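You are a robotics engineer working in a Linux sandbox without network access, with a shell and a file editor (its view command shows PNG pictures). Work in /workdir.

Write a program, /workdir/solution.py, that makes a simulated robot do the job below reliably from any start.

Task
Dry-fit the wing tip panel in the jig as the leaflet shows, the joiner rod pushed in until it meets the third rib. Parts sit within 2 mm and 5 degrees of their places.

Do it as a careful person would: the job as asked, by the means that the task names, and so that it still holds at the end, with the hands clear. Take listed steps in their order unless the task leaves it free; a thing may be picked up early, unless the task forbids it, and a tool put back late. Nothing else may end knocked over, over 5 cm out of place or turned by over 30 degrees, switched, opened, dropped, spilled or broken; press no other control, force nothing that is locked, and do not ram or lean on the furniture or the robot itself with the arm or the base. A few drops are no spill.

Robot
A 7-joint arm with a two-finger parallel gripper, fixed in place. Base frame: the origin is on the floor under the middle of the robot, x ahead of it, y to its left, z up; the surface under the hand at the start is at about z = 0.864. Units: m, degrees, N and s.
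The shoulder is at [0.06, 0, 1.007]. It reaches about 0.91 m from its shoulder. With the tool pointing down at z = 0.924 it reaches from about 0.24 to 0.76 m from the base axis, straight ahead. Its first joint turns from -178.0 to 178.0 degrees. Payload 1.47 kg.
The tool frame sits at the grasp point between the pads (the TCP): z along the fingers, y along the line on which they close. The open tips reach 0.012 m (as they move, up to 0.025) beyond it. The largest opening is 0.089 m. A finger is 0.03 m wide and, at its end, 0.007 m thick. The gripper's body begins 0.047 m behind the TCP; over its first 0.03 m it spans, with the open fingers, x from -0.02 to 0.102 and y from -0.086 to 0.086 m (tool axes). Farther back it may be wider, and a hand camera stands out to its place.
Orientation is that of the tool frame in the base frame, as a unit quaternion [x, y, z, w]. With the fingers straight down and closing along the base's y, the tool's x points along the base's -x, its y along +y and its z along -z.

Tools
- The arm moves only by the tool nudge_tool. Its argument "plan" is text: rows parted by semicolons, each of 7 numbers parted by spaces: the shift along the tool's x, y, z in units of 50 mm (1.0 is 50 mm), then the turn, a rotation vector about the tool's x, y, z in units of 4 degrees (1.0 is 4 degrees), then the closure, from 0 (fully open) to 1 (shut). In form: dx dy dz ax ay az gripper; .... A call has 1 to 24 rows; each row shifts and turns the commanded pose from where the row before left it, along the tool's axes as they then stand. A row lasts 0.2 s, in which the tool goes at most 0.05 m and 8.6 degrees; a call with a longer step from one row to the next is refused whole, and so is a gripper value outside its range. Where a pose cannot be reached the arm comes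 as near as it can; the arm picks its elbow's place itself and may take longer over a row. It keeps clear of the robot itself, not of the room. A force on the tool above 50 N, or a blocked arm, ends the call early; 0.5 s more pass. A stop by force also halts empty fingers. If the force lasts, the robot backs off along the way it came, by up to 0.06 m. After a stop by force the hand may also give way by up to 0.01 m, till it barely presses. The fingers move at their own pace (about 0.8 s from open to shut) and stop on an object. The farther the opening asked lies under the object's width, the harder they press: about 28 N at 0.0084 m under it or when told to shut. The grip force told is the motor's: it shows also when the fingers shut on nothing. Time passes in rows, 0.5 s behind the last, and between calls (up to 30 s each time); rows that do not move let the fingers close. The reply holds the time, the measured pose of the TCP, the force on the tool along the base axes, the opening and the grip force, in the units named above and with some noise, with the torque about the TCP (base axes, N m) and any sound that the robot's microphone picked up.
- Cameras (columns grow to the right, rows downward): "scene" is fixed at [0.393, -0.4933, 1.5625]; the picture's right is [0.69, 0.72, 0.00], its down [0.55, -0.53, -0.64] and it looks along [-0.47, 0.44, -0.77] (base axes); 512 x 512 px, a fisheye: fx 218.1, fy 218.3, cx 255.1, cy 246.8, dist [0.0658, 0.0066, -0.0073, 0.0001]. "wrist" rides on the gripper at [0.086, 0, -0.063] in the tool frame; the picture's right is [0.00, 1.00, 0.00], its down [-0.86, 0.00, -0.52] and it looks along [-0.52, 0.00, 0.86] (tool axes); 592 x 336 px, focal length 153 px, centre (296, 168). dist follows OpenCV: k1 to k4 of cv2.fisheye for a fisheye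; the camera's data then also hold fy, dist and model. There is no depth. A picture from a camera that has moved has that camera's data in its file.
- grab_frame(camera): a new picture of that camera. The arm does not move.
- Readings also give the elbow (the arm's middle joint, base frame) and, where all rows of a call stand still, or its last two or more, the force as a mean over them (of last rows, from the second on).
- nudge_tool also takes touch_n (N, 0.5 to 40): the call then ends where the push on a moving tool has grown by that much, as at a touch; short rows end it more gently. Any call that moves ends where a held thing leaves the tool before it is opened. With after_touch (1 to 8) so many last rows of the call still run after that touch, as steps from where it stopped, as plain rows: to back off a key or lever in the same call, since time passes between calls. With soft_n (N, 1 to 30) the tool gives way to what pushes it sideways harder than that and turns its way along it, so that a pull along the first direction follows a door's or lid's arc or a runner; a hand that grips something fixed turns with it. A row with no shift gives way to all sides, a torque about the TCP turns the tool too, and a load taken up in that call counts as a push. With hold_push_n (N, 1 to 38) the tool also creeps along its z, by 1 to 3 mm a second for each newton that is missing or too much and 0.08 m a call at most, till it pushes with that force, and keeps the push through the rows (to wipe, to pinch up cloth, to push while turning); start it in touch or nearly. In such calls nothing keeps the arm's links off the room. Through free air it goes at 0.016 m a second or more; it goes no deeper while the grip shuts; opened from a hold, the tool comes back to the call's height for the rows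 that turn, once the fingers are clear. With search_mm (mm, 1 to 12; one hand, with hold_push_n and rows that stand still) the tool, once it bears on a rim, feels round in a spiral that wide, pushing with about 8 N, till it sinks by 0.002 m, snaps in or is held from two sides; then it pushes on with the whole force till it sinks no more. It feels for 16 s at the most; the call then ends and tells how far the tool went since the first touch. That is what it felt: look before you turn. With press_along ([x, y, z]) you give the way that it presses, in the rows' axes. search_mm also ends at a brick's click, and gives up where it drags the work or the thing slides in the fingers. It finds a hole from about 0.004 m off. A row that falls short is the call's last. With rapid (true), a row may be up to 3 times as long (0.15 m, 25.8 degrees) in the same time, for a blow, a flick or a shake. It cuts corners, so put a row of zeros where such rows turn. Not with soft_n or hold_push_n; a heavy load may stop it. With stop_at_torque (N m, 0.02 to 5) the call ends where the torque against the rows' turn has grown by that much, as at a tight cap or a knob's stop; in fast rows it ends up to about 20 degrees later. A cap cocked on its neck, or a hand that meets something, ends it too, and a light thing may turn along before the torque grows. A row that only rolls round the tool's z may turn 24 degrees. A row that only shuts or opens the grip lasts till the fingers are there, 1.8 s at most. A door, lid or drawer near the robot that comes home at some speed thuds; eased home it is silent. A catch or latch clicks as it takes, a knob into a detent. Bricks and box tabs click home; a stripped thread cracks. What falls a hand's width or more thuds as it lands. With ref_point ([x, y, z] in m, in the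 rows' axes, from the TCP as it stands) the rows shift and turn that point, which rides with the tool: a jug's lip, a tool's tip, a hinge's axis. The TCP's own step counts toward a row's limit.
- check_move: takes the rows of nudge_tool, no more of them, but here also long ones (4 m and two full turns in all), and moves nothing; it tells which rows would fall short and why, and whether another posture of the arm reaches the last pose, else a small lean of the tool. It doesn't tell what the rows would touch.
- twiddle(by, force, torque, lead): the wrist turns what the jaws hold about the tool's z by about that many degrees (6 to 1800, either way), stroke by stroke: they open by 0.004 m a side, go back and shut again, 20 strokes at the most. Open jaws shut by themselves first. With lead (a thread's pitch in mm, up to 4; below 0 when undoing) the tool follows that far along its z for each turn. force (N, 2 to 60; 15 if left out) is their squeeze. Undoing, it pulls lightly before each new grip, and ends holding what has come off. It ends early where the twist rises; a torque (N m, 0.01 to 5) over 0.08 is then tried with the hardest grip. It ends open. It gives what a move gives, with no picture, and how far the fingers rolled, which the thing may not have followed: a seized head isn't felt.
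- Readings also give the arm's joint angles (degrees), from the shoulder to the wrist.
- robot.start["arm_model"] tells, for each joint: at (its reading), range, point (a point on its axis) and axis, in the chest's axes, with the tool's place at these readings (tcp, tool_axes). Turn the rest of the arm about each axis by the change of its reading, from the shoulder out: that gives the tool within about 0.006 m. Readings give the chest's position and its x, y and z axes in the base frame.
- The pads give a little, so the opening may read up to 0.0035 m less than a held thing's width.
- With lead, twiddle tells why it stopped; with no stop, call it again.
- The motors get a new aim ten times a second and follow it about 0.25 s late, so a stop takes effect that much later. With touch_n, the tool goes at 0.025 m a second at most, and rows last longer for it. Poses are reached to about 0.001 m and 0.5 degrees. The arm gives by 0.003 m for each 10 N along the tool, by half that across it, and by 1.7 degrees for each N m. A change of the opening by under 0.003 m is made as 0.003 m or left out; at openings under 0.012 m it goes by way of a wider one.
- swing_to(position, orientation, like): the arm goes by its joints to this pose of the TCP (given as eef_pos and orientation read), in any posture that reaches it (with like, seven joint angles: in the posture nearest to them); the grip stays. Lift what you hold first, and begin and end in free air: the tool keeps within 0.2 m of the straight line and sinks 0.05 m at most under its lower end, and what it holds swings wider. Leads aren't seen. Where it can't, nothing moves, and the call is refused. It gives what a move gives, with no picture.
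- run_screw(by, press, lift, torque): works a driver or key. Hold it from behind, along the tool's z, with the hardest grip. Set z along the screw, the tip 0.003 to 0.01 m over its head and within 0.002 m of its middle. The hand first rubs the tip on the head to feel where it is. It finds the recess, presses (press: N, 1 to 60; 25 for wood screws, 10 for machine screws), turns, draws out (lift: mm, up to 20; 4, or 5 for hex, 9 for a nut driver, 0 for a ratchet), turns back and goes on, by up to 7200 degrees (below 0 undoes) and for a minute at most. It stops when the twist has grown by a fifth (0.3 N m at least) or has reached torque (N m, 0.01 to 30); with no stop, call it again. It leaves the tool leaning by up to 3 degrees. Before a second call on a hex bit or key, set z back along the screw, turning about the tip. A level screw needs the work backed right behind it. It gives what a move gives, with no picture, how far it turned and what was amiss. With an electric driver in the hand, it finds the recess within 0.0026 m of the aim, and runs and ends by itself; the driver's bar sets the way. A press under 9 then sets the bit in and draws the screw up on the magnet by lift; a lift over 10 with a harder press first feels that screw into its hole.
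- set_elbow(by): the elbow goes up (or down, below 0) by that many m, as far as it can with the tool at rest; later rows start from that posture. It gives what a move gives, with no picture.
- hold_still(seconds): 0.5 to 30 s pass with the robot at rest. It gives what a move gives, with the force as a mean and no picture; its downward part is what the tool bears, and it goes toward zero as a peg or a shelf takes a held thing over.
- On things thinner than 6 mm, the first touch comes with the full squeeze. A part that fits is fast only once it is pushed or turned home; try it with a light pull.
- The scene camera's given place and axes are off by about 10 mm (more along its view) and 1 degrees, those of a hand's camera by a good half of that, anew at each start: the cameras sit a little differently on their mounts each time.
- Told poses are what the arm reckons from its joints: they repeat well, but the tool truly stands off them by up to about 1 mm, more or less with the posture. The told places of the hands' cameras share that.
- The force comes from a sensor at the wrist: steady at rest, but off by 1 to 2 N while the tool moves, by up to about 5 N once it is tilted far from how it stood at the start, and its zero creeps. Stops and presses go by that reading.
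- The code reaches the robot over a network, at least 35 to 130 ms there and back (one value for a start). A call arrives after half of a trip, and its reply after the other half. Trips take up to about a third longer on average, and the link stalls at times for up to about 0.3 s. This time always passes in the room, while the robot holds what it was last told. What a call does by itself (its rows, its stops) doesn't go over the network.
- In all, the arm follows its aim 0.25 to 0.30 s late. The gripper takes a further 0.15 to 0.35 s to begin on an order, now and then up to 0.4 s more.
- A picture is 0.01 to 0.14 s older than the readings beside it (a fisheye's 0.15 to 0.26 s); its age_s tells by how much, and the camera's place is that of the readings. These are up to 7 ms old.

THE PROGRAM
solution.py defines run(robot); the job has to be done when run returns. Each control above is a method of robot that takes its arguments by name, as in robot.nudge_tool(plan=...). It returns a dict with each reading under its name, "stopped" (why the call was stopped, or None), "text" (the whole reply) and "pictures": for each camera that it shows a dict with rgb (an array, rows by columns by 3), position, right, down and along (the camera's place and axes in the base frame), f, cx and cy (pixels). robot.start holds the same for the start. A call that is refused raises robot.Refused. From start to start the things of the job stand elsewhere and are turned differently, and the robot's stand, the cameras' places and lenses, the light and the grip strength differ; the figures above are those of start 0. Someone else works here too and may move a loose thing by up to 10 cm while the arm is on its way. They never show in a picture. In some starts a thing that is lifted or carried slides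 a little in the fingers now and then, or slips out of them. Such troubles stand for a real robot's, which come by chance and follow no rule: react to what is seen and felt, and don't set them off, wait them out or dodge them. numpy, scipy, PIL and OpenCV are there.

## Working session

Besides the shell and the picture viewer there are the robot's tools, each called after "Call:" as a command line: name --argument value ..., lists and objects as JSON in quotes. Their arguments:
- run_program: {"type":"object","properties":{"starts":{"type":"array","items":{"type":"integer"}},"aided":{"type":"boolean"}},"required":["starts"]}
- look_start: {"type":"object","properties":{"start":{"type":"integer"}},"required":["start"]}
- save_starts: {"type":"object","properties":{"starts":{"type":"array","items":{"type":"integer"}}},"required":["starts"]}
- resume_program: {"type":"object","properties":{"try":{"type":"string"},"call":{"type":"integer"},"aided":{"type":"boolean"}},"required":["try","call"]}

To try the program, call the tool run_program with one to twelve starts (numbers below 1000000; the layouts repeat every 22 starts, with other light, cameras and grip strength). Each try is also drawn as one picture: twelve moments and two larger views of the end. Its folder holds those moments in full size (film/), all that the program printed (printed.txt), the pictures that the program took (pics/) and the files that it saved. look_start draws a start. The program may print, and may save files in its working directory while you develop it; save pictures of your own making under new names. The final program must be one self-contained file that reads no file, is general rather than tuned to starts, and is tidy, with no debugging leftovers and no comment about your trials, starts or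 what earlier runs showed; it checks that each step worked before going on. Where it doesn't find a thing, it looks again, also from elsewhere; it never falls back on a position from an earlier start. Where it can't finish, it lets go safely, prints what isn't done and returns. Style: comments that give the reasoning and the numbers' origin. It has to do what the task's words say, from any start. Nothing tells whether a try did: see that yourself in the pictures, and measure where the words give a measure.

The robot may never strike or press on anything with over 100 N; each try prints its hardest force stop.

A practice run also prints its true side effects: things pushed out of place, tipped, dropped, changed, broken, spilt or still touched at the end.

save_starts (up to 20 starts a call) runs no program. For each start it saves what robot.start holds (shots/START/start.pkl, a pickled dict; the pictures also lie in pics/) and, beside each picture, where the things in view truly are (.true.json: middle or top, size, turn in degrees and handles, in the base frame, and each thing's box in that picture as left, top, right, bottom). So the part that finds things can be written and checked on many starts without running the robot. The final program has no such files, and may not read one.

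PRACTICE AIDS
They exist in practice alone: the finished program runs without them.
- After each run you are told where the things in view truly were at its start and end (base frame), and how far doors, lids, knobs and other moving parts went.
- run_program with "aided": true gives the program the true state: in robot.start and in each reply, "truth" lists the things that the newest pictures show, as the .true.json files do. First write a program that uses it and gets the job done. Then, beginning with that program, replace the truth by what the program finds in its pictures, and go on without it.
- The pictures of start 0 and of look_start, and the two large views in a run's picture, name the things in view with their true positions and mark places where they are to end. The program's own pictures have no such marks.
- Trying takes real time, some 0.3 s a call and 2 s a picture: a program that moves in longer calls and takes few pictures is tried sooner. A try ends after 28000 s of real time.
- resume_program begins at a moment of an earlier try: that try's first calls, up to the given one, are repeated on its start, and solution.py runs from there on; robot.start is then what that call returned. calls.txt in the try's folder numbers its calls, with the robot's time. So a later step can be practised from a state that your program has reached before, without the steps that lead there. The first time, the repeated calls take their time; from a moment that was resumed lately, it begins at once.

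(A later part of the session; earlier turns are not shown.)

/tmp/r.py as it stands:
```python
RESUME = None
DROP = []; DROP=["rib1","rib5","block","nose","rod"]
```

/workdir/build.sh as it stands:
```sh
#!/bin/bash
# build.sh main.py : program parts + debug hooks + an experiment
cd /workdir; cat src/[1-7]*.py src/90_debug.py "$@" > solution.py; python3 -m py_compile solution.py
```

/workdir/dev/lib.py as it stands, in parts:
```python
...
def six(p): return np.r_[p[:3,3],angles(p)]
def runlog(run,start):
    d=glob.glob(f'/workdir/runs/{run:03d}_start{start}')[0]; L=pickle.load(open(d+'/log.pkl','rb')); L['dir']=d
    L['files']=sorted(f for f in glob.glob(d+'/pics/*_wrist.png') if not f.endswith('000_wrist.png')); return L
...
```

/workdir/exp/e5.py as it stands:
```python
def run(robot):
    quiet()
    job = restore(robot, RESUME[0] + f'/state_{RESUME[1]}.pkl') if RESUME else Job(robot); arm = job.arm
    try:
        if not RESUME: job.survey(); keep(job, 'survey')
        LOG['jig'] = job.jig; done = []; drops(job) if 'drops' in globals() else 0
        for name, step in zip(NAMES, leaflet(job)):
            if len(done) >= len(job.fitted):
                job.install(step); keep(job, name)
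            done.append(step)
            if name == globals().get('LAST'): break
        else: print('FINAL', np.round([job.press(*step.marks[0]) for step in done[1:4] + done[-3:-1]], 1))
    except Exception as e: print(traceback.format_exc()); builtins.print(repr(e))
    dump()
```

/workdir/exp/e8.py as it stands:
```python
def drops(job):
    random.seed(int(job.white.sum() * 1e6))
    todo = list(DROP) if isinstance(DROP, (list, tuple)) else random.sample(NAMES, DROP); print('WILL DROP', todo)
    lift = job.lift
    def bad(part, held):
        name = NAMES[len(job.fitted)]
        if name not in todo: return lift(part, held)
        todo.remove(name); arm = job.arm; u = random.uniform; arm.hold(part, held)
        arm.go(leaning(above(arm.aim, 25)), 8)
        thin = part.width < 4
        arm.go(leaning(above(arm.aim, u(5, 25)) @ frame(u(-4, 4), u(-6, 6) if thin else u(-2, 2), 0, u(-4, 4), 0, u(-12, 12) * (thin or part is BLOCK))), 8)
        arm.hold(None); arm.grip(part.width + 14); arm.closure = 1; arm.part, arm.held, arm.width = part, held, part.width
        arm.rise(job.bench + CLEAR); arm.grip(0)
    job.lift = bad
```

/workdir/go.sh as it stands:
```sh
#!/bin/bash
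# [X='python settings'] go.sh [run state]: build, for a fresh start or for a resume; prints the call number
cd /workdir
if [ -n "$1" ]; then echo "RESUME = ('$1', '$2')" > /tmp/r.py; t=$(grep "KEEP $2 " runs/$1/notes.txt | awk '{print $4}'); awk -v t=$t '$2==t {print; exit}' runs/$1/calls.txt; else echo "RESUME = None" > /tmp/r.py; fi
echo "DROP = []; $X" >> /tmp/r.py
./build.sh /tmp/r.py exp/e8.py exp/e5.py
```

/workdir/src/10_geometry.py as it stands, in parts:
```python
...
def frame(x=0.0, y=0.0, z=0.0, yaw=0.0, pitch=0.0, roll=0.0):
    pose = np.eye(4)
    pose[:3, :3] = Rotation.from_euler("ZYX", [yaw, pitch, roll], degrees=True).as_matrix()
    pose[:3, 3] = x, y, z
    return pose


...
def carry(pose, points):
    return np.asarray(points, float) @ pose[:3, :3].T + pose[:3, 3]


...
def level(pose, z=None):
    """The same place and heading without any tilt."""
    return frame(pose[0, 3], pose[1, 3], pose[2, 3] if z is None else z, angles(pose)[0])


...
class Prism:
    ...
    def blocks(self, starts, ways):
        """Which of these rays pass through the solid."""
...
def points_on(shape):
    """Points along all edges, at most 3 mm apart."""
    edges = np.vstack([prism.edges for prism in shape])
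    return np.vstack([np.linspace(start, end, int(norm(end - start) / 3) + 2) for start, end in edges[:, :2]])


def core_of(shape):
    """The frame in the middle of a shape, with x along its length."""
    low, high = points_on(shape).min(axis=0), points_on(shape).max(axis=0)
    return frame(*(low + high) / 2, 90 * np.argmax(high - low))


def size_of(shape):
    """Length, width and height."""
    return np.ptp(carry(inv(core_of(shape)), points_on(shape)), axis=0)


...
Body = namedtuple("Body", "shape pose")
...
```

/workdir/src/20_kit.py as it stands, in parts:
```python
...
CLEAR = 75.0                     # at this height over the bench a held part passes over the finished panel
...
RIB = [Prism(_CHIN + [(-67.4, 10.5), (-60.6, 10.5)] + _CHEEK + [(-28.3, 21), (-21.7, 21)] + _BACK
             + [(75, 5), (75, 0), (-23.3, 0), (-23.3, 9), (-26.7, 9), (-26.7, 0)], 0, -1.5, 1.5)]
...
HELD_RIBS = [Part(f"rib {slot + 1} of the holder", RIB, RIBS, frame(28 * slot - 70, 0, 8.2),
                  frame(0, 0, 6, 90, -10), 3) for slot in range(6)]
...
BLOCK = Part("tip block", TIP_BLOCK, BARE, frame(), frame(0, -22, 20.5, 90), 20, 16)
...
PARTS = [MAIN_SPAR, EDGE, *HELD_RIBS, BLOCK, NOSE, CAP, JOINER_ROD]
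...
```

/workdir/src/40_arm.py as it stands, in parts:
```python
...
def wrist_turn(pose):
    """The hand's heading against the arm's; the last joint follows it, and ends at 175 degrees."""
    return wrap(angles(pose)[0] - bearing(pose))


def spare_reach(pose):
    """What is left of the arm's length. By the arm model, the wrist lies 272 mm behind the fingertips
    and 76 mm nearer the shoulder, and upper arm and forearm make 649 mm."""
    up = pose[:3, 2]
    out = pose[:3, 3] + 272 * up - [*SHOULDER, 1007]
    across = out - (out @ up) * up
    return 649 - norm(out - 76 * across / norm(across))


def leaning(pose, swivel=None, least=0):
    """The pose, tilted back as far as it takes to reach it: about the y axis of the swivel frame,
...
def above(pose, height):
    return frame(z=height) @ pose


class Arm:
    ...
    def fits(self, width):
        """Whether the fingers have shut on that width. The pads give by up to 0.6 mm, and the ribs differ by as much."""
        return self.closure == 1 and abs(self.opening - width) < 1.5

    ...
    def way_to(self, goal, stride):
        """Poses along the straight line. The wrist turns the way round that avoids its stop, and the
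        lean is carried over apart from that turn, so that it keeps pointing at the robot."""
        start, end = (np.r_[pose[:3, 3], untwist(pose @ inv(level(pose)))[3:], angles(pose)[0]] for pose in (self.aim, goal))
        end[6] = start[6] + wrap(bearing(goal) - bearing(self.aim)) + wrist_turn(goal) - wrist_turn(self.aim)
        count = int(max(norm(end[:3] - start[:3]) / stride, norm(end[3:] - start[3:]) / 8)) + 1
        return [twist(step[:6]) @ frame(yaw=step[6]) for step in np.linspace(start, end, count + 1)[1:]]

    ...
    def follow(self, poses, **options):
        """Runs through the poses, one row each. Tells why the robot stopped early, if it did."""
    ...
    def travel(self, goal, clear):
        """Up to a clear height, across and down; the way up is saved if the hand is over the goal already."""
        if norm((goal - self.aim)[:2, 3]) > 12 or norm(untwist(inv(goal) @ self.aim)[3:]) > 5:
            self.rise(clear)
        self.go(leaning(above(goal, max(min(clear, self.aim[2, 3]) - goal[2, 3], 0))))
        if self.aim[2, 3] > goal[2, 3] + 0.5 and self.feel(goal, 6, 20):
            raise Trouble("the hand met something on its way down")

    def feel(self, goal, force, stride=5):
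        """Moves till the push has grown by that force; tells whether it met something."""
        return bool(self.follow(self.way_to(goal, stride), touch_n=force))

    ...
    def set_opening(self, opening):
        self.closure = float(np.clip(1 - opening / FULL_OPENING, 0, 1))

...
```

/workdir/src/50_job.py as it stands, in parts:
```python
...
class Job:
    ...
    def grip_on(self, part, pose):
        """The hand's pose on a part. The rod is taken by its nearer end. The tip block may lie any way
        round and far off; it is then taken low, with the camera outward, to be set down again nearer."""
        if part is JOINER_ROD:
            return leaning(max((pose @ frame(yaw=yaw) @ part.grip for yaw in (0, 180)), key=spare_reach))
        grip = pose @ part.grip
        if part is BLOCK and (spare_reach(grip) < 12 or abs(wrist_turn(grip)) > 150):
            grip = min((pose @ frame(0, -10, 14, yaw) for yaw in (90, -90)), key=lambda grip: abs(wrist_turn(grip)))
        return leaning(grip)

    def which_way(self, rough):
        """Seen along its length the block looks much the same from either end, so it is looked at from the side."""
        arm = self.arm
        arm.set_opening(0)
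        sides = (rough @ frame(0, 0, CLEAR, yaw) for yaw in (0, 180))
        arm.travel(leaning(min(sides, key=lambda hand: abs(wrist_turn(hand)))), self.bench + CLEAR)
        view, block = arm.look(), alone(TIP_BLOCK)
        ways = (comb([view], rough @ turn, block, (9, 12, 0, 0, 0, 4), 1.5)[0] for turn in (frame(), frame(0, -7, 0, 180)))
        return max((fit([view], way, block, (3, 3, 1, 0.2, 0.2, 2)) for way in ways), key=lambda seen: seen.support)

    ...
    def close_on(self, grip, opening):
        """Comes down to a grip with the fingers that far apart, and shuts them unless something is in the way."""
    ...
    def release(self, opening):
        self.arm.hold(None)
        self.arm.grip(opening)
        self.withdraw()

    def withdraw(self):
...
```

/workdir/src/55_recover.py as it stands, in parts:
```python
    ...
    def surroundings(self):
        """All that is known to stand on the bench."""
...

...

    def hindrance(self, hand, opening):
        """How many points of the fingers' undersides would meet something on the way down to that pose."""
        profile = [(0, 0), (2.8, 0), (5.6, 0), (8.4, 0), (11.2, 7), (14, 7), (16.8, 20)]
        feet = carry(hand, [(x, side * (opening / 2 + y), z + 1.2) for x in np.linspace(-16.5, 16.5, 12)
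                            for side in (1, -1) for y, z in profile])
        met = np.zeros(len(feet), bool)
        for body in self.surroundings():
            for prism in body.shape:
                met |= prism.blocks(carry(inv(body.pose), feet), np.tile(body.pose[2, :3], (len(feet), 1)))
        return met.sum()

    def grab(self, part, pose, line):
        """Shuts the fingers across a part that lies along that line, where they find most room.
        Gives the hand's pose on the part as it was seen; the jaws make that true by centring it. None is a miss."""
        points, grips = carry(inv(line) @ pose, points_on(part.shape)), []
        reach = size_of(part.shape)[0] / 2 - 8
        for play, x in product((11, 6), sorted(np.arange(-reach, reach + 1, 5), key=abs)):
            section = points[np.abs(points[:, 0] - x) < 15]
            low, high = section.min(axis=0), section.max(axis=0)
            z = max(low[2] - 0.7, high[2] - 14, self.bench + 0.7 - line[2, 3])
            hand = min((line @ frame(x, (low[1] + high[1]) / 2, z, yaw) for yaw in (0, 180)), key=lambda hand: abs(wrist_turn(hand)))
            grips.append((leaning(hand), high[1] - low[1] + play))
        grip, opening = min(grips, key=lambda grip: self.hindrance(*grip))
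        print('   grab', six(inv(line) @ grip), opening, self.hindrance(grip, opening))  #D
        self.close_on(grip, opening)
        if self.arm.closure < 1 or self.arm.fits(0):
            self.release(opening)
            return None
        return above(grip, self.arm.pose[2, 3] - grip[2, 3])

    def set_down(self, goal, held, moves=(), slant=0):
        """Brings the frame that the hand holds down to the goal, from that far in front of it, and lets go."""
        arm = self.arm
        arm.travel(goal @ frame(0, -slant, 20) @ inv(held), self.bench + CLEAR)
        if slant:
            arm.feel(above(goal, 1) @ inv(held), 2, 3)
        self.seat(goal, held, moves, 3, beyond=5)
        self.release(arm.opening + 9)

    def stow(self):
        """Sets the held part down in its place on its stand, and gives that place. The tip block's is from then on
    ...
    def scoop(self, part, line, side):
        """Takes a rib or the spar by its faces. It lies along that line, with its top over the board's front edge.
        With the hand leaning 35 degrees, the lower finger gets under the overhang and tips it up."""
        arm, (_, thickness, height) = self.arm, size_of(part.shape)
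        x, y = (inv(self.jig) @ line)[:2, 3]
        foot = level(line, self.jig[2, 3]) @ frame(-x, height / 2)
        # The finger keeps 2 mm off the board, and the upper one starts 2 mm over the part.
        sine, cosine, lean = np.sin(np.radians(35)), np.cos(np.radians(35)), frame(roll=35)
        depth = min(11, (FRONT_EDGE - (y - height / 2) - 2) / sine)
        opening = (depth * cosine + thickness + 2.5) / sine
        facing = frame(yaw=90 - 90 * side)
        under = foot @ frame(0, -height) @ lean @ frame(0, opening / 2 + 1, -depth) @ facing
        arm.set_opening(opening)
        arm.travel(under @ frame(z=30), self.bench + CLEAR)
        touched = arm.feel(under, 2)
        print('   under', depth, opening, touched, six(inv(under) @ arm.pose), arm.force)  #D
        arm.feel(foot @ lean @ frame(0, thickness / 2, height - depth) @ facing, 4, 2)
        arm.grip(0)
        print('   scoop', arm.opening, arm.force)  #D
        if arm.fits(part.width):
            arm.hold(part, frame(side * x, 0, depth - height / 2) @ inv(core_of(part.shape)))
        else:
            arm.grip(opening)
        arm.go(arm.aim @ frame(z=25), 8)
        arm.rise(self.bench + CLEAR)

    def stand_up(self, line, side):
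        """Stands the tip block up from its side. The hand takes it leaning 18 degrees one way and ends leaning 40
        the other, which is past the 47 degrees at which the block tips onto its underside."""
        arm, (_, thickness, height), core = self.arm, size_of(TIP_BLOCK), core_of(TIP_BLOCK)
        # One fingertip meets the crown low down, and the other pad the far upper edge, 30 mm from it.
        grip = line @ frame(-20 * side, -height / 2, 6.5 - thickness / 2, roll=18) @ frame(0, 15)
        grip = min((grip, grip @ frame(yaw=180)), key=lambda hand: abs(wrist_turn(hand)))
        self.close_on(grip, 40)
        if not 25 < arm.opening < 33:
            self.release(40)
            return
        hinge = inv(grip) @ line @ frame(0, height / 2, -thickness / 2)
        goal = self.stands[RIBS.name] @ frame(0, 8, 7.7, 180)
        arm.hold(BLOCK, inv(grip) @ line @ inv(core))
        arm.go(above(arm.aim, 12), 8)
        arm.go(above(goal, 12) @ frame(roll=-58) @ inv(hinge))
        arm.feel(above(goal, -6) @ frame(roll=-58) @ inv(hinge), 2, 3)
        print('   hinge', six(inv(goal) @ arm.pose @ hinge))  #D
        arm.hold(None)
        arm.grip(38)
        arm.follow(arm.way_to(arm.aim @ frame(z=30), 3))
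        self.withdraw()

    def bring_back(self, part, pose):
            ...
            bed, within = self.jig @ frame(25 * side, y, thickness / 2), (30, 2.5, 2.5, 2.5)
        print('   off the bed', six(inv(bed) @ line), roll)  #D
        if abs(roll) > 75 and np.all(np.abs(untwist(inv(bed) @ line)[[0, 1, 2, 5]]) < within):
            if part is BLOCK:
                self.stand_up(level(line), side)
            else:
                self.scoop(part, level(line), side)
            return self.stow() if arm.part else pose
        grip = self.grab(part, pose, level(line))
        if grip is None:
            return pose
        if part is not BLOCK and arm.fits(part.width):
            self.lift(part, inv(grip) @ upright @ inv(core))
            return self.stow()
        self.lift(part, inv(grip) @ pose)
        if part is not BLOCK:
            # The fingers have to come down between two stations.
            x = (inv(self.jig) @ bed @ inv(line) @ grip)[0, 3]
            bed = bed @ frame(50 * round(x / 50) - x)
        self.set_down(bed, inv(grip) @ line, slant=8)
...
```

View /workdir/v/a.png

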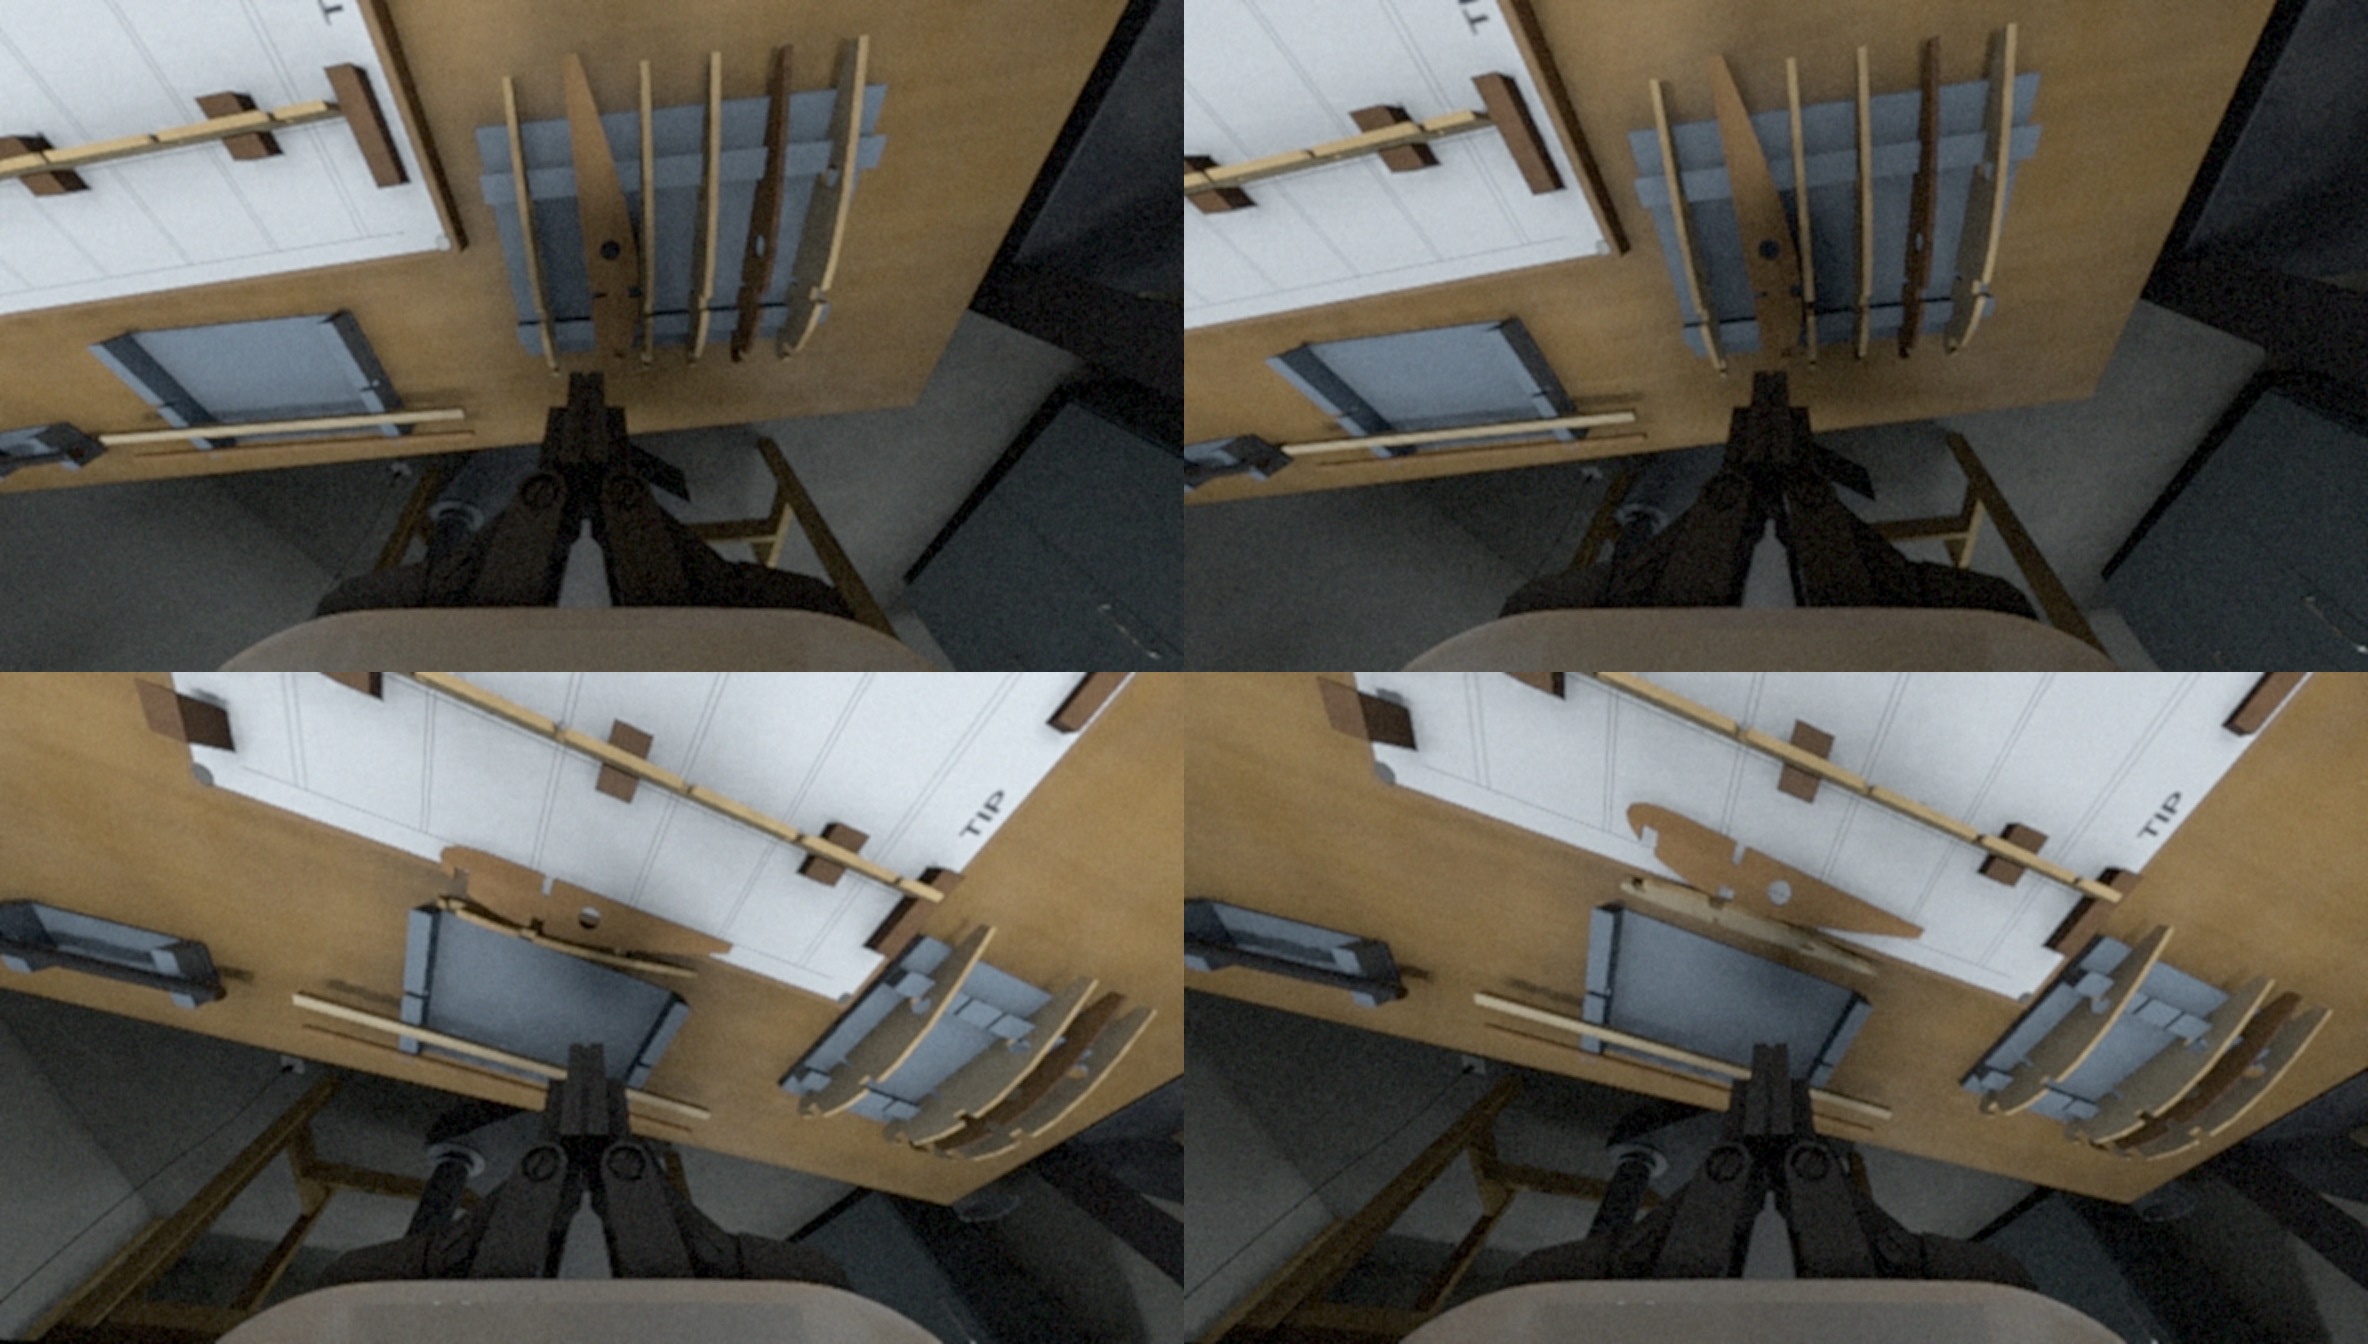

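```bash
cd /workdir && cp -r src old/src_029 && cat dev/ed.py && cat > /tmp/e.py <<'E'
exec(open('/workdir/dev/ed.py').read())
p='/workdir/src/55_recover.py'
s=open(p).read()
a=s.index('    def hindrance('); b=s.index('    def set_down(')
s=s[:a]+'''    def hindrance(self, hand, opening):
        """How many points of the fingers' undersides would meet something on the way down to that pose, or in shutting."""
        profile = [(y, 0) for y in np.arange(8.4, -opening / 2, -2.8)] + [(11.2, 7), (14, 7), (16.8, 20)]
        feet = carry(hand, [(x, side * (opening / 2 + y), z + 1.2) for x in np.linspace(-16.5, 16.5, 12)
                            for side in (1, -1) for y, z in profile])
        met = np.zeros(len(feet), bool)
        for body in self.surroundings():
            for prism in body.shape:
                met |= prism.blocks(carry(inv(body.pose), feet), np.tile(body.pose[2, :3], (len(feet), 1)))
        return met.sum()

    def roomiest_grip(self, part, pose, line):
        """The hand's pose and opening across a part that lies along that line, where the fingers find most room."""
        points, grips = carry(inv(line) @ pose, points_on(part.shape)), []
        reach = size_of(part.shape)[0] / 2 - 5
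        for play, x in product((11, 6), sorted(np.linspace(-reach, reach, 31), key=abs)):
            section = points[np.abs(points[:, 0] - x) < 16]
            low, high = section.min(axis=0), section.max(axis=0)
            z = max(low[2] - 0.7, high[2] - 14, self.bench + 0.7 - line[2, 3])
            grips.append((leaning(unwound(line @ frame(x, (low[1] + high[1]) / 2, z))), high[1] - low[1] + play))
        return min(grips, key=lambda grip: self.hindrance(*grip))

    def drag(self, part, pose, line):
        """Draws a part that lies on its side 30 mm along its length, so that one end stands clear of its neighbours.
        The fingertips bear on its face. Tells where it lies then."""
        arm = self.arm
        shifts = (line @ frame(way) @ inv(line) for way in (30, -30))
        shift = min(shifts, key=lambda shift: self.hindrance(*self.roomiest_grip(part, shift @ pose, shift @ line)))
        hands = (leaning(unwound(line @ frame(0, y, size_of(part.shape)[1] / 2))) for y in (0, 4, -4, 8, -8))
        hand = min(hands, key=lambda hand: self.hindrance(hand, 0) + self.hindrance(shift @ hand, 0))
        arm.set_opening(0)
        arm.travel(leaning(above(hand, 20)), self.bench + CLEAR)
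        if arm.feel(above(hand, -4), 2, 3) and arm.pose[2, 3] < hand[2, 3] + 3:
            arm.follow(arm.way_to(shift @ arm.aim, 3), hold_push_n=3)
            pose = shift @ pose
        print('   drag', six(inv(line) @ shift @ line), six(inv(line) @ arm.pose), arm.force, arm.reply['stopped'])  #D
        self.withdraw()
        return pose

'''+s[b:]
old=s[s.index('        grip = self.grab(part, pose, level(line))'):s.index('        if part is not BLOCK and arm.fits(part.width):')]
s=s.replace(old,'''        grip, opening = self.roomiest_grip(part, pose, level(line))
        print('   grab', six(inv(level(line)) @ grip), opening, self.hindrance(grip, opening))  #D
        if abs(roll) > 75 and self.hindrance(grip, opening):
            return self.drag(part, pose, level(line))
        self.close_on(grip, opening)
        if arm.closure < 1 or arm.fits(0):
            self.release(opening)
            return pose
        # The jaws centre the part, and so make its place between them as it was seen.
        grip = above(grip, arm.pose[2, 3] - grip[2, 3])
''')
s=s.replace('''        grip = line @ frame(-20 * side, -height / 2, 6.5 - thickness / 2, roll=18) @ frame(0, 15)
        grip = min((grip, grip @ frame(yaw=180)), key=lambda hand: abs(wrist_turn(hand)))
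''','''        grip = unwound(line @ frame(-20 * side, -height / 2, 6.5 - thickness / 2, roll=18) @ frame(0, 15))
''')
s=s.replace('''        touched = arm.feel(under, 2)
        print('   under', depth, opening, touched,''','''        arm.feel(under, 2)
        print('   under', depth, opening, bool(arm.reply['stopped']),''')
open(p,'w').write(s)
p='/workdir/src/40_arm.py'
s=open(p).read()
s=s.replace('''def spare_reach(pose):''','''def unwound(hand):
    """The same grip, turned the way round that leaves the wrist most room."""
    return min((hand, hand @ frame(yaw=180)), key=lambda hand: abs(wrist_turn(hand)))


def spare_reach(pose):''')
open(p,'w').write(s)
p='/workdir/src/50_job.py'
s=open(p).read()
s=s.replace('''        sides = (rough @ frame(0, 0, CLEAR, yaw) for yaw in (0, 180))
        arm.travel(leaning(min(sides, key=lambda hand: abs(wrist_turn(hand)))), self.bench + CLEAR)
''','''        arm.travel(leaning(unwound(above(rough, CLEAR))), self.bench + CLEAR)
''')
s=s.replace('''            grip = min((pose @ frame(0, -10, 14, yaw) for yaw in (90, -90)), key=lambda grip: abs(wrist_turn(grip)))
''','''            grip = unwound(pose @ frame(0, -10, 14, 90))
''')
open(p,'w').write(s)
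E
python3 /tmp/e.py; cat > /tmp/a.py <<'E'
exec(open('/workdir/dev/lib.py').read())
L=runlog(29,38); st=L['searches'][1]
job=Job.__new__(Job); job.jig,job.bench,job.stands=st['jig'],st['bench'],st['stands']; job.waiting=[p for p in PARTS if p.name in st['waiting']]
job.fitted=[Body([p.shape for p in PARTS if p.name == n][0], pose) for n, pose in st['fitted']]
core=core_of(RIB); pose=job.jig@frame(247.79,-107.78,1.7,87.71,-0.5,89.53)@inv(core); line=level(pose@core)
t=time.time(); g,o=job.roomiest_grip(HELD_RIBS[1],pose,line); print(six(inv(line)@g),o,job.hindrance(g,o),time.time()-t)
E
python3 /tmp/a.py
```

```text
def sub(f,a,b):
    f='/workdir/'+f; t=open(f).read(); assert t.count(a)==1,(f,t.count(a),a); open(f,'w').write(t.replace(a,b))
def between(f,a,b,new):
    f='/workdir/'+f; t=open(f).read(); i=t.index(a); j=t.index(b,i+1) if b else len(t); open(f,'w').write(t[:i]+new+t[j:])
[60.67  6.1  -1.92  0.    0.    0.  ] 25.824110923343355 0 0.2178351879119873
```

```bash
cd /workdir && X='DROP=["spar","rib1","rib2","rib4"]; LAST="rib4"' ./go.sh && python3 -m py_compile solution.py
```

```text
(no output)
```

Call:
run_program --starts '[38,40,41,42,43,45,46,47]' --aided true

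```text
start 38: the program ran to its end; ended at 477 s after 150 calls; force stops 0; side effects: none; picture: runs/030_start38/film.png
truly, at the start (base frame, m): slotted main spar middle [0.215, 0.401, 0.884], turned -47.0 degrees; notched trailing edge middle [0.24, 0.424, 0.886], turned -47.0 degrees; bored root rib middle [0.485, 0.215, 0.886], turned -48.0 degrees; bored root rib middle [0.429, 0.278, 0.886], turned -48.0 degrees; outer rib middle [0.41, 0.299, 0.886], turned -48.0 degrees; outer rib middle [0.448, 0.257, 0.886], turned -48.0 degrees; outer rib middle [0.466, 0.236, 0.886], turned -48.0 degrees; outer rib middle [0.504, 0.195, 0.886], turned -48.0 degrees; slotted tip block middle [0.039, 0.707, 0.877], turned 90.0 degrees; leading edge dowel middle [0.18, 0.369, 0.883], turned -47.0 degrees; square top spar middle [0.198, 0.384, 0.883], turned -47.0 degrees; rib holder middle [0.455, 0.245, 0.872], turned -48.0 degrees; stick rest middle [0.214, 0.399, 0.873], turned -47.0 degrees
truly, at the end (base frame, m): slotted main spar middle [0.321, 0.418, 0.881], turned -45.0 degrees; notched trailing edge middle [0.241, 0.422, 0.886], turned -47.0 degrees; bored root rib middle [0.485, 0.215, 0.886], turned -48.0 degrees; bored root rib middle [0.43, 0.278, 0.886], turned -48.0 degrees; outer rib middle [0.411, 0.298, 0.886], turned -48.0 degrees; outer rib middle [0.448, 0.257, 0.886], turned -48.0 degrees; outer rib middle [0.467, 0.236, 0.886], turned -48.0 degrees; outer rib middle [0.504, 0.194, 0.886], turned -48.0 degrees; slotted tip block middle [0.039, 0.707, 0.877], turned 90.0 degrees; leading edge dowel middle [0.181, 0.367, 0.883], turned -47.0 degrees; square top spar middle [0.202, 0.379, 0.883], turned -47.0 degrees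; rib holder middle [0.456, 0.245, 0.872], turned -48.0 degrees; stick rest middle [0.214, 0.398, 0.873], turned -47.0 degrees; waxed paper carton middle [0.615, 0.502, 0.889], turned -51.0 degrees; upper right workbench drawer middle [0.283, 0.47, 0.72], slid to 0.0 (shut 0.0, open 0.3); wing panel leaflet middle [0.547, 0.646, 1.179], turned -45.0 degrees
truly, parts that move: upper right workbench drawer slides from 0 (shut) to 300 (open) mm: 0 at the start, 0 to 0 on the way, 0 at the end; lower right workbench drawer slides from 0 (shut) to 300 (open) mm: 0 at the start, 0 to 0 on the way, 0 at the end
Trouble('the main spar could not be brought back')

start 40: the program ran to its end; ended at 580 s after 175 calls; force stops 0; side effects: none; picture: runs/030_start40/film.png
truly, at the start (base frame, m): slotted main spar middle [0.476, 0.179, 0.884], turned -95.0 degrees; notched trailing edge middle [0.51, 0.176, 0.886], turned -95.0 degrees; bored root rib middle [0.683, -0.133, 0.886], turned -77.0 degrees; bored root rib middle [0.664, -0.051, 0.886], turned -77.0 degrees; outer rib middle [0.658, -0.024, 0.886], turned -77.0 degrees; outer rib middle [0.67, -0.078, 0.886], turned -77.0 degrees; outer rib middle [0.677, -0.105, 0.886], turned -77.0 degrees; outer rib middle [0.69, -0.16, 0.886], turned -77.0 degrees; slotted tip block middle [0.47, 0.578, 0.877], turned 5.0 degrees; leading edge dowel middle [0.429, 0.183, 0.883], turned -95.0 degrees; square top spar middle [0.453, 0.181, 0.883], turned -95.0 degrees; carbon joiner rod middle [0.526, 0.573, 0.884], turned -97.0 degrees; stick rest middle [0.474, 0.18, 0.873], turned -95.0 degrees; rib holder middle [0.671, -0.092, 0.872], turned -77.0 degrees
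truly, at the end (base frame, m): slotted main spar middle [0.545, 0.238, 0.873], turned 91.0 degrees; notched trailing edge middle [0.51, 0.177, 0.886], turned -95.0 degrees; slotted tip block middle [0.47, 0.578, 0.877], turned 5.0 degrees; leading edge dowel middle [0.429, 0.184, 0.883], turned -95.0 degrees; square top spar middle [0.452, 0.182, 0.883], turned -95.0 degrees; carbon joiner rod middle [0.526, 0.573, 0.884], turned -97.0 degrees; stick rest middle [0.474, 0.18, 0.873], turned -95.0 degrees; joiner rest middle [0.527, 0.573, 0.873], turned -97.0 degrees; wing panel leaflet middle [0.895, 0.165, 1.179], turned -89.0 degrees; balsa sheet middle [0.816, 0.67, 0.872], turned -88.0 degrees; waxed paper carton middle [0.84, 0.02, 0.889], turned -96.0 degrees
Trouble('the main spar could not be brought back')

start 41: the program ran to its end; ended at 723 s after 272 calls; force stops 0; side effects: none; picture: runs/030_start41/film.png
truly, at the start (base frame, m): slotted main spar middle [0.213, 0.381, 0.884], turned -44.0 degrees; notched trailing edge middle [0.236, 0.405, 0.886], turned -44.0 degrees; bored root rib middle [0.558, 0.236, 0.886], turned -64.0 degrees; bored root rib middle [0.521, 0.311, 0.886], turned -64.0 degrees; outer rib middle [0.509, 0.336, 0.886], turned -64.0 degrees; outer rib middle [0.533, 0.286, 0.886], turned -64.0 degrees; outer rib middle [0.546, 0.261, 0.886], turned -64.0 degrees; outer rib middle [0.571, 0.21, 0.886], turned -64.0 degrees; slotted tip block middle [0.065, 0.756, 0.877], turned 109.0 degrees; leading edge dowel middle [0.179, 0.347, 0.883], turned -44.0 degrees; square top spar middle [0.196, 0.364, 0.883], turned -44.0 degrees; carbon joiner rod middle [0.059, 0.564, 0.884], turned -54.0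 degrees; stick rest middle [0.211, 0.379, 0.873], turned -44.0 degrees; joiner rest middle [0.06, 0.565, 0.873], turned -54.0 degrees
truly, at the end (base frame, m): slotted main spar middle [0.314, 0.499, 0.889], turned -45.0 degrees; notched trailing edge middle [0.39, 0.574, 0.884], turned -45.0 degrees; bored root rib middle [0.558, 0.235, 0.886], turned -64.0 degrees; bored root rib middle [0.35, 0.382, 0.881], turned 142.0 degrees; outer rib middle [0.509, 0.336, 0.886], turned -64.0 degrees; outer rib middle [0.533, 0.286, 0.886], turned -64.0 degrees; outer rib middle [0.546, 0.26, 0.886], turned -64.0 degrees; outer rib middle [0.571, 0.21, 0.886], turned -64.0 degrees; slotted tip block middle [0.065, 0.756, 0.877], turned 109.0 degrees; leading edge dowel middle [0.18, 0.347, 0.883], turned -44.0 degrees; square top spar middle [0.196, 0.364, 0.883], turned -44.0 degrees; carbon joiner rod middle [0.059, 0.564, 0.884], turned -54.0 degrees; stick rest middle [0.211, 0.38, 0.873], turned -44.0 degrees; rib holder middle [0.537, 0.272, 0.872], turned -64.0 degrees; waxed paper carton middle [0.615, 0.502, 0.889], turned -51.0 degrees; wing panel leaflet middle [0.547, 0.646, 1.179], turned -45.0 degrees
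Trouble('the rib 2 of the holder could not be brought back')

start 42: the program ran to its end; ended at 511 s after 163 calls; force stops 0; side effects: none; picture: runs/030_start42/film.png
truly, at the start (base frame, m): slotted main spar middle [0.285, 0.389, 0.884], turned -37.0 degrees; notched trailing edge middle [0.306, 0.416, 0.886], turned -37.0 degrees; bored root rib middle [0.643, 0.316, 0.886], turned -12.0 degrees; bored root rib middle [0.56, 0.333, 0.886], turned -12.0 degrees; outer rib middle [0.533, 0.339, 0.886], turned -12.0 degrees; outer rib middle [0.588, 0.327, 0.886], turned -12.0 degrees; outer rib middle [0.615, 0.322, 0.886], turned -12.0 degrees; outer rib middle [0.67, 0.31, 0.886], turned -12.0 degrees; slotted tip block middle [0.154, 0.762, 0.877], turned -8.0 degrees; leading edge dowel middle [0.257, 0.351, 0.883], turned -37.0 degrees; square top spar middle [0.271, 0.37, 0.883], turned -37.0 degrees; carbon joiner rod middle [0.063, 0.556, 0.884], turned -53.0 degrees
truly, at the end (base frame, m): slotted main spar middle [0.31, 0.483, 0.881], turned -45.0 degrees; notched trailing edge middle [0.306, 0.416, 0.886], turned -37.0 degrees; bored root rib middle [0.56, 0.333, 0.886], turned -12.0 degrees; outer rib middle [0.533, 0.339, 0.886], turned -12.0 degrees; outer rib middle [0.588, 0.327, 0.886], turned -12.0 degrees; slotted tip block middle [0.154, 0.762, 0.877], turned -8.0 degrees; leading edge dowel middle [0.257, 0.351, 0.883], turned -37.0 degrees; square top spar middle [0.271, 0.37, 0.883], turned -37.0 degrees; carbon joiner rod middle [0.063, 0.556, 0.884], turned -53.0 degrees; stick rest middle [0.284, 0.388, 0.873], turned -37.0 degrees; rib holder middle [0.601, 0.322, 0.872], turned -12.0 degrees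; upper right workbench drawer middle [0.319, 0.505, 0.72], slid to 0.0 (shut 0.0, open 0.3); waxed paper carton middle [0.65, 0.538, 0.889], turned -51.0 degrees; wing panel leaflet middle [0.582, 0.674, 1.179], turned -46.0 degrees; joiner rest middle [0.064, 0.557, 0.873], turned -53.0 degrees
truly, parts that move: upper right workbench drawer slides from 0 (shut) to 300 (open) mm: 0 at the start, 0 to 0 on the way, 0 at the end
Trouble('the main spar could not be brought back')

start 43: the program ran to its end; ended at 584 s after 173 calls; force stops 0; side effects: none; picture: runs/030_start43/film.png
truly, at the start (base frame, m): slotted main spar middle [0.28, 0.343, 0.884], turned -45.0 degrees; notched trailing edge middle [0.304, 0.367, 0.886], turned -45.0 degrees; bored root rib middle [0.611, 0.131, 0.886], turned -59.0 degrees; bored root rib middle [0.567, 0.203, 0.886], turned -59.0 degrees; outer rib middle [0.553, 0.227, 0.886], turned -59.0 degrees; outer rib middle [0.582, 0.179, 0.886], turned -59.0 degrees; outer rib middle [0.596, 0.155, 0.886], turned -59.0 degrees; outer rib middle [0.625, 0.107, 0.886], turned -59.0 degrees; slotted tip block middle [0.184, 0.641, 0.877], turned -179.0 degrees; leading edge dowel middle [0.246, 0.31, 0.883], turned -45.0 degrees; square top spar middle [0.263, 0.326, 0.883], turned -45.0 degrees; carbon joiner rod middle [0.071, 0.61, 0.884], turned -33.0 degrees; stick rest middle [0.278, 0.342, 0.873], turned -45.0 degrees; joiner rest middle [0.072, 0.611, 0.873], turned -33.0 degrees
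truly, at the end (base frame, m): slotted main spar middle [0.303, 0.405, 0.865], turned 135.0 degrees; notched trailing edge middle [0.302, 0.366, 0.886], turned -45.0 degrees; bored root rib middle [0.611, 0.131, 0.886], turned -59.0 degrees; bored root rib middle [0.567, 0.203, 0.886], turned -59.0 degrees; outer rib middle [0.553, 0.227, 0.886], turned -59.0 degrees; outer rib middle [0.582, 0.179, 0.886], turned -59.0 degrees; outer rib middle [0.596, 0.155, 0.886], turned -59.0 degrees; outer rib middle [0.625, 0.107, 0.886], turned -59.0 degrees; slotted tip block middle [0.184, 0.641, 0.877], turned -179.0 degrees; leading edge dowel middle [0.246, 0.31, 0.883], turned -45.0 degrees; square top spar middle [0.263, 0.326, 0.883], turned -45.0 degrees; carbon joiner rod middle [0.071, 0.61, 0.884], turned -33.0 degrees; stick rest middle [0.278, 0.342, 0.873], turned -45.0 degrees; rib holder middle [0.587, 0.165, 0.872], turned -59.0 degrees; upper right workbench drawer middle [0.354, 0.399, 0.72], slid to 0.0 (shut 0.0, open 0.3); lower right workbench drawer middle [0.354, 0.399, 0.626], slid to 0.0 (shut 0.0, open 0.3)
truly, parts that move: upper right workbench drawer slides from 0 (shut) to 300 (open) mm: 0 at the start, 0 to 0 on the way, 0 at the end; lower right workbench drawer slides from 0 (shut) to 300 (open) mm: 0 at the start, 0 to 0 on the way, 0 at the end
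Trouble('the main spar could not be brought back')

start 45: the program ran to its end; ended at 839 s after 507 calls; force stops 0; side effects: none; picture: runs/030_start45/film.png
truly, at the start (base frame, m): slotted main spar middle [0.308, 0.372, 0.884], turned -48.0 degrees; notched trailing edge middle [0.333, 0.395, 0.886], turned -48.0 degrees; bored root rib middle [0.664, 0.244, 0.886], turned -30.0 degrees; bored root rib middle [0.591, 0.286, 0.886], turned -30.0 degrees; outer rib middle [0.567, 0.3, 0.886], turned -30.0 degrees; outer rib middle [0.615, 0.272, 0.886], turned -30.0 degrees; outer rib middle [0.64, 0.258, 0.886], turned -30.0 degrees; outer rib middle [0.688, 0.23, 0.886], turned -30.0 degrees; slotted tip block middle [0.112, 0.791, 0.877], turned 35.0 degrees; leading edge dowel middle [0.273, 0.34, 0.883], turned -48.0 degrees; square top spar middle [0.29, 0.356, 0.883], turned -48.0 degrees; carbon joiner rod middle [0.069, 0.554, 0.884], turned -38.0 degrees; joiner rest middle [0.069, 0.555, 0.873], turned -38.0 degrees; stick rest middle [0.306, 0.371, 0.873], turned -48.0 degrees
truly, at the end (base frame, m): slotted main spar middle [0.385, 0.499, 0.889], turned 135.0 degrees; notched trailing edge middle [0.461, 0.574, 0.884], turned -45.0 degrees; bored root rib middle [0.664, 0.244, 0.886], turned -30.0 degrees; bored root rib middle [0.591, 0.286, 0.886], turned -30.0 degrees; outer rib middle [0.567, 0.3, 0.886], turned -30.0 degrees; outer rib middle [0.615, 0.272, 0.886], turned -30.0 degrees; outer rib middle [0.639, 0.258, 0.886], turned -30.0 degrees; outer rib middle [0.688, 0.229, 0.886], turned -30.0 degrees; slotted tip block middle [0.112, 0.791, 0.877], turned 35.0 degrees; leading edge dowel middle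 [0.273, 0.341, 0.883], turned -48.0 degrees; square top spar middle [0.29, 0.357, 0.883], turned -48.0 degrees; carbon joiner rod middle [0.069, 0.554, 0.884], turned -38.0 degrees; rib holder middle [0.626, 0.263, 0.872], turned -30.0 degrees; waxed paper carton middle [0.686, 0.502, 0.889], turned -51.0 degrees; stick rest middle [0.306, 0.371, 0.873], turned -48.0 degrees; wing panel leaflet middle [0.609, 0.652, 1.179], turned -46.0 degrees
truly, parts that move: upper right workbench drawer slides from 0 (shut) to 300 (open) mm: 0 at the start, 0 to 0 on the way, 0 at the end
Trouble('the rib 2 of the holder does not go into its place')

start 46: the program ran to its end; ended at 669 s after 194 calls; force stops 0; side effects: wj leading on the floor; picture: runs/030_start46/film.png
truly, at the start (base frame, m): slotted main spar middle [0.197, 0.34, 0.884], turned -48.0 degrees; notched trailing edge middle [0.223, 0.362, 0.886], turned -48.0 degrees; bored root rib middle [0.528, 0.238, 0.886], turned -36.0 degrees; bored root rib middle [0.46, 0.288, 0.886], turned -36.0 degrees; outer rib middle [0.437, 0.304, 0.886], turned -36.0 degrees; outer rib middle [0.483, 0.271, 0.886], turned -36.0 degrees; outer rib middle [0.506, 0.255, 0.886], turned -36.0 degrees; outer rib middle [0.551, 0.222, 0.886], turned -36.0 degrees; slotted tip block middle [0.075, 0.724, 0.877], turned 169.0 degrees; leading edge dowel middle [0.162, 0.308, 0.883], turned -48.0 degrees; square top spar middle [0.179, 0.324, 0.883], turned -48.0 degrees; carbon joiner rod middle [0.018, 0.508, 0.884], turned -59.0 degrees; stick rest middle [0.196, 0.338, 0.873], turned -48.0 degrees; joiner rest middle [0.018, 0.509, 0.873], turned -59.0 degrees; wing panel leaflet middle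 [0.524, 0.61, 1.179], turned -45.0 degrees; rib holder middle [0.493, 0.261, 0.872], turned -36.0 degrees
truly, at the end (base frame, m): slotted main spar middle [0.234, 0.395, 0.865], turned -45.0 degrees; notched trailing edge middle [0.25, 0.357, 0.876], turned -53.0 degrees; bored root rib middle [0.528, 0.238, 0.886], turned -36.0 degrees; bored root rib middle [0.46, 0.288, 0.886], turned -36.0 degrees; outer rib middle [0.437, 0.304, 0.886], turned -36.0 degrees; outer rib middle [0.483, 0.271, 0.886], turned -36.0 degrees; outer rib middle [0.506, 0.255, 0.886], turned -36.0 degrees; outer rib middle [0.551, 0.222, 0.886], turned -36.0 degrees; slotted tip block middle [0.075, 0.724, 0.877], turned 169.0 degrees; square top spar middle [0.24, 0.414, 0.883], turned -45.0 degrees; carbon joiner rod middle [0.018, 0.508, 0.884], turned -59.0 degrees; stick rest middle [0.198, 0.316, 0.873], turned -53.0 degrees; rib holder middle [0.493, 0.261, 0.872], turned -36.0 degrees; upper right workbench drawer middle [0.248, 0.434, 0.72], slid to 0.0 (shut 0.0, open 0.3); waxed paper carton middle [0.58, 0.467, 0.889], turned -51.0 degrees; lower right workbench drawer middle [0.248, 0.434, 0.626], slid to 0.0 (shut 0.0, open 0.3)
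truly, parts that move: upper right workbench drawer slides from 0 (shut) to 300 (open) mm: 0 at the start, 0 to 0 on the way, 0 at the end; lower right workbench drawer slides from 0 (shut) to 300 (open) mm: 0 at the start, 0 to 0 on the way, 0 at the end
Trouble('the main spar could not be brought back')

start 47: the program ran to its end; ended at 779 s after 320 calls; force stops 0; side effects: none; picture: runs/030_start47/film.png
truly, at the start (base frame, m): slotted main spar middle [0.116, 0.417, 0.884], turned -47.0 degrees; notched trailing edge middle [0.14, 0.44, 0.886], turned -47.0 degrees; bored root rib middle [0.479, 0.205, 0.886], turned -27.0 degrees; bored root rib middle [0.404, 0.243, 0.886], turned -27.0 degrees; outer rib middle [0.379, 0.256, 0.886], turned -27.0 degrees; outer rib middle [0.429, 0.231, 0.886], turned -27.0 degrees; outer rib middle [0.454, 0.218, 0.886], turned -27.0 degrees; outer rib middle [0.504, 0.193, 0.886], turned -27.0 degrees; slotted tip block middle [0.039, 0.669, 0.877], turned -143.0 degrees; leading edge dowel middle [0.081, 0.384, 0.883], turned -47.0 degrees; square top spar middle [0.098, 0.4, 0.883], turned -47.0 degrees; carbon joiner rod middle [-0.094, 0.614, 0.884], turned -58.0 degrees; stick rest middle [0.114, 0.416, 0.873], turned -47.0 degrees; joiner rest middle [-0.093, 0.614, 0.873], turned -58.0 degrees; wing panel leaflet middle [0.476, 0.646, 1.179], turned -45.0 degrees
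truly, at the end (base frame, m): slotted main spar middle [0.244, 0.499, 0.889], turned 135.0 degrees; notched trailing edge middle [0.319, 0.574, 0.884], turned -45.0 degrees; bored root rib middle [0.479, 0.205, 0.886], turned -27.0 degrees; bored root rib middle [0.166, 0.489, 0.881], turned -153.0 degrees; outer rib middle [0.379, 0.256, 0.886], turned -27.0 degrees; outer rib middle [0.429, 0.231, 0.886], turned -27.0 degrees; outer rib middle [0.454, 0.218, 0.886], turned -27.0 degrees; outer rib middle [0.504, 0.193, 0.886], turned -27.0 degrees; slotted tip block middle [0.039, 0.669, 0.877], turned -143.0 degrees; leading edge dowel middle [0.081, 0.385, 0.883], turned -47.0 degrees; square top spar middle [0.098, 0.401, 0.883], turned -47.0 degrees; carbon joiner rod middle [-0.094, 0.614, 0.884], turned -58.0 degrees; stick rest middle [0.114, 0.416, 0.873], turned -47.0 degrees; joiner rest middle [-0.093, 0.614, 0.873], turned -58.0 degrees; wing panel leaflet middle [0.476, 0.646, 1.179], turned -45.0 degrees; waxed paper carton middle [0.544, 0.502, 0.889], turned -51.0 degrees
Trouble('the rib 2 of the holder could not be brought back')
```

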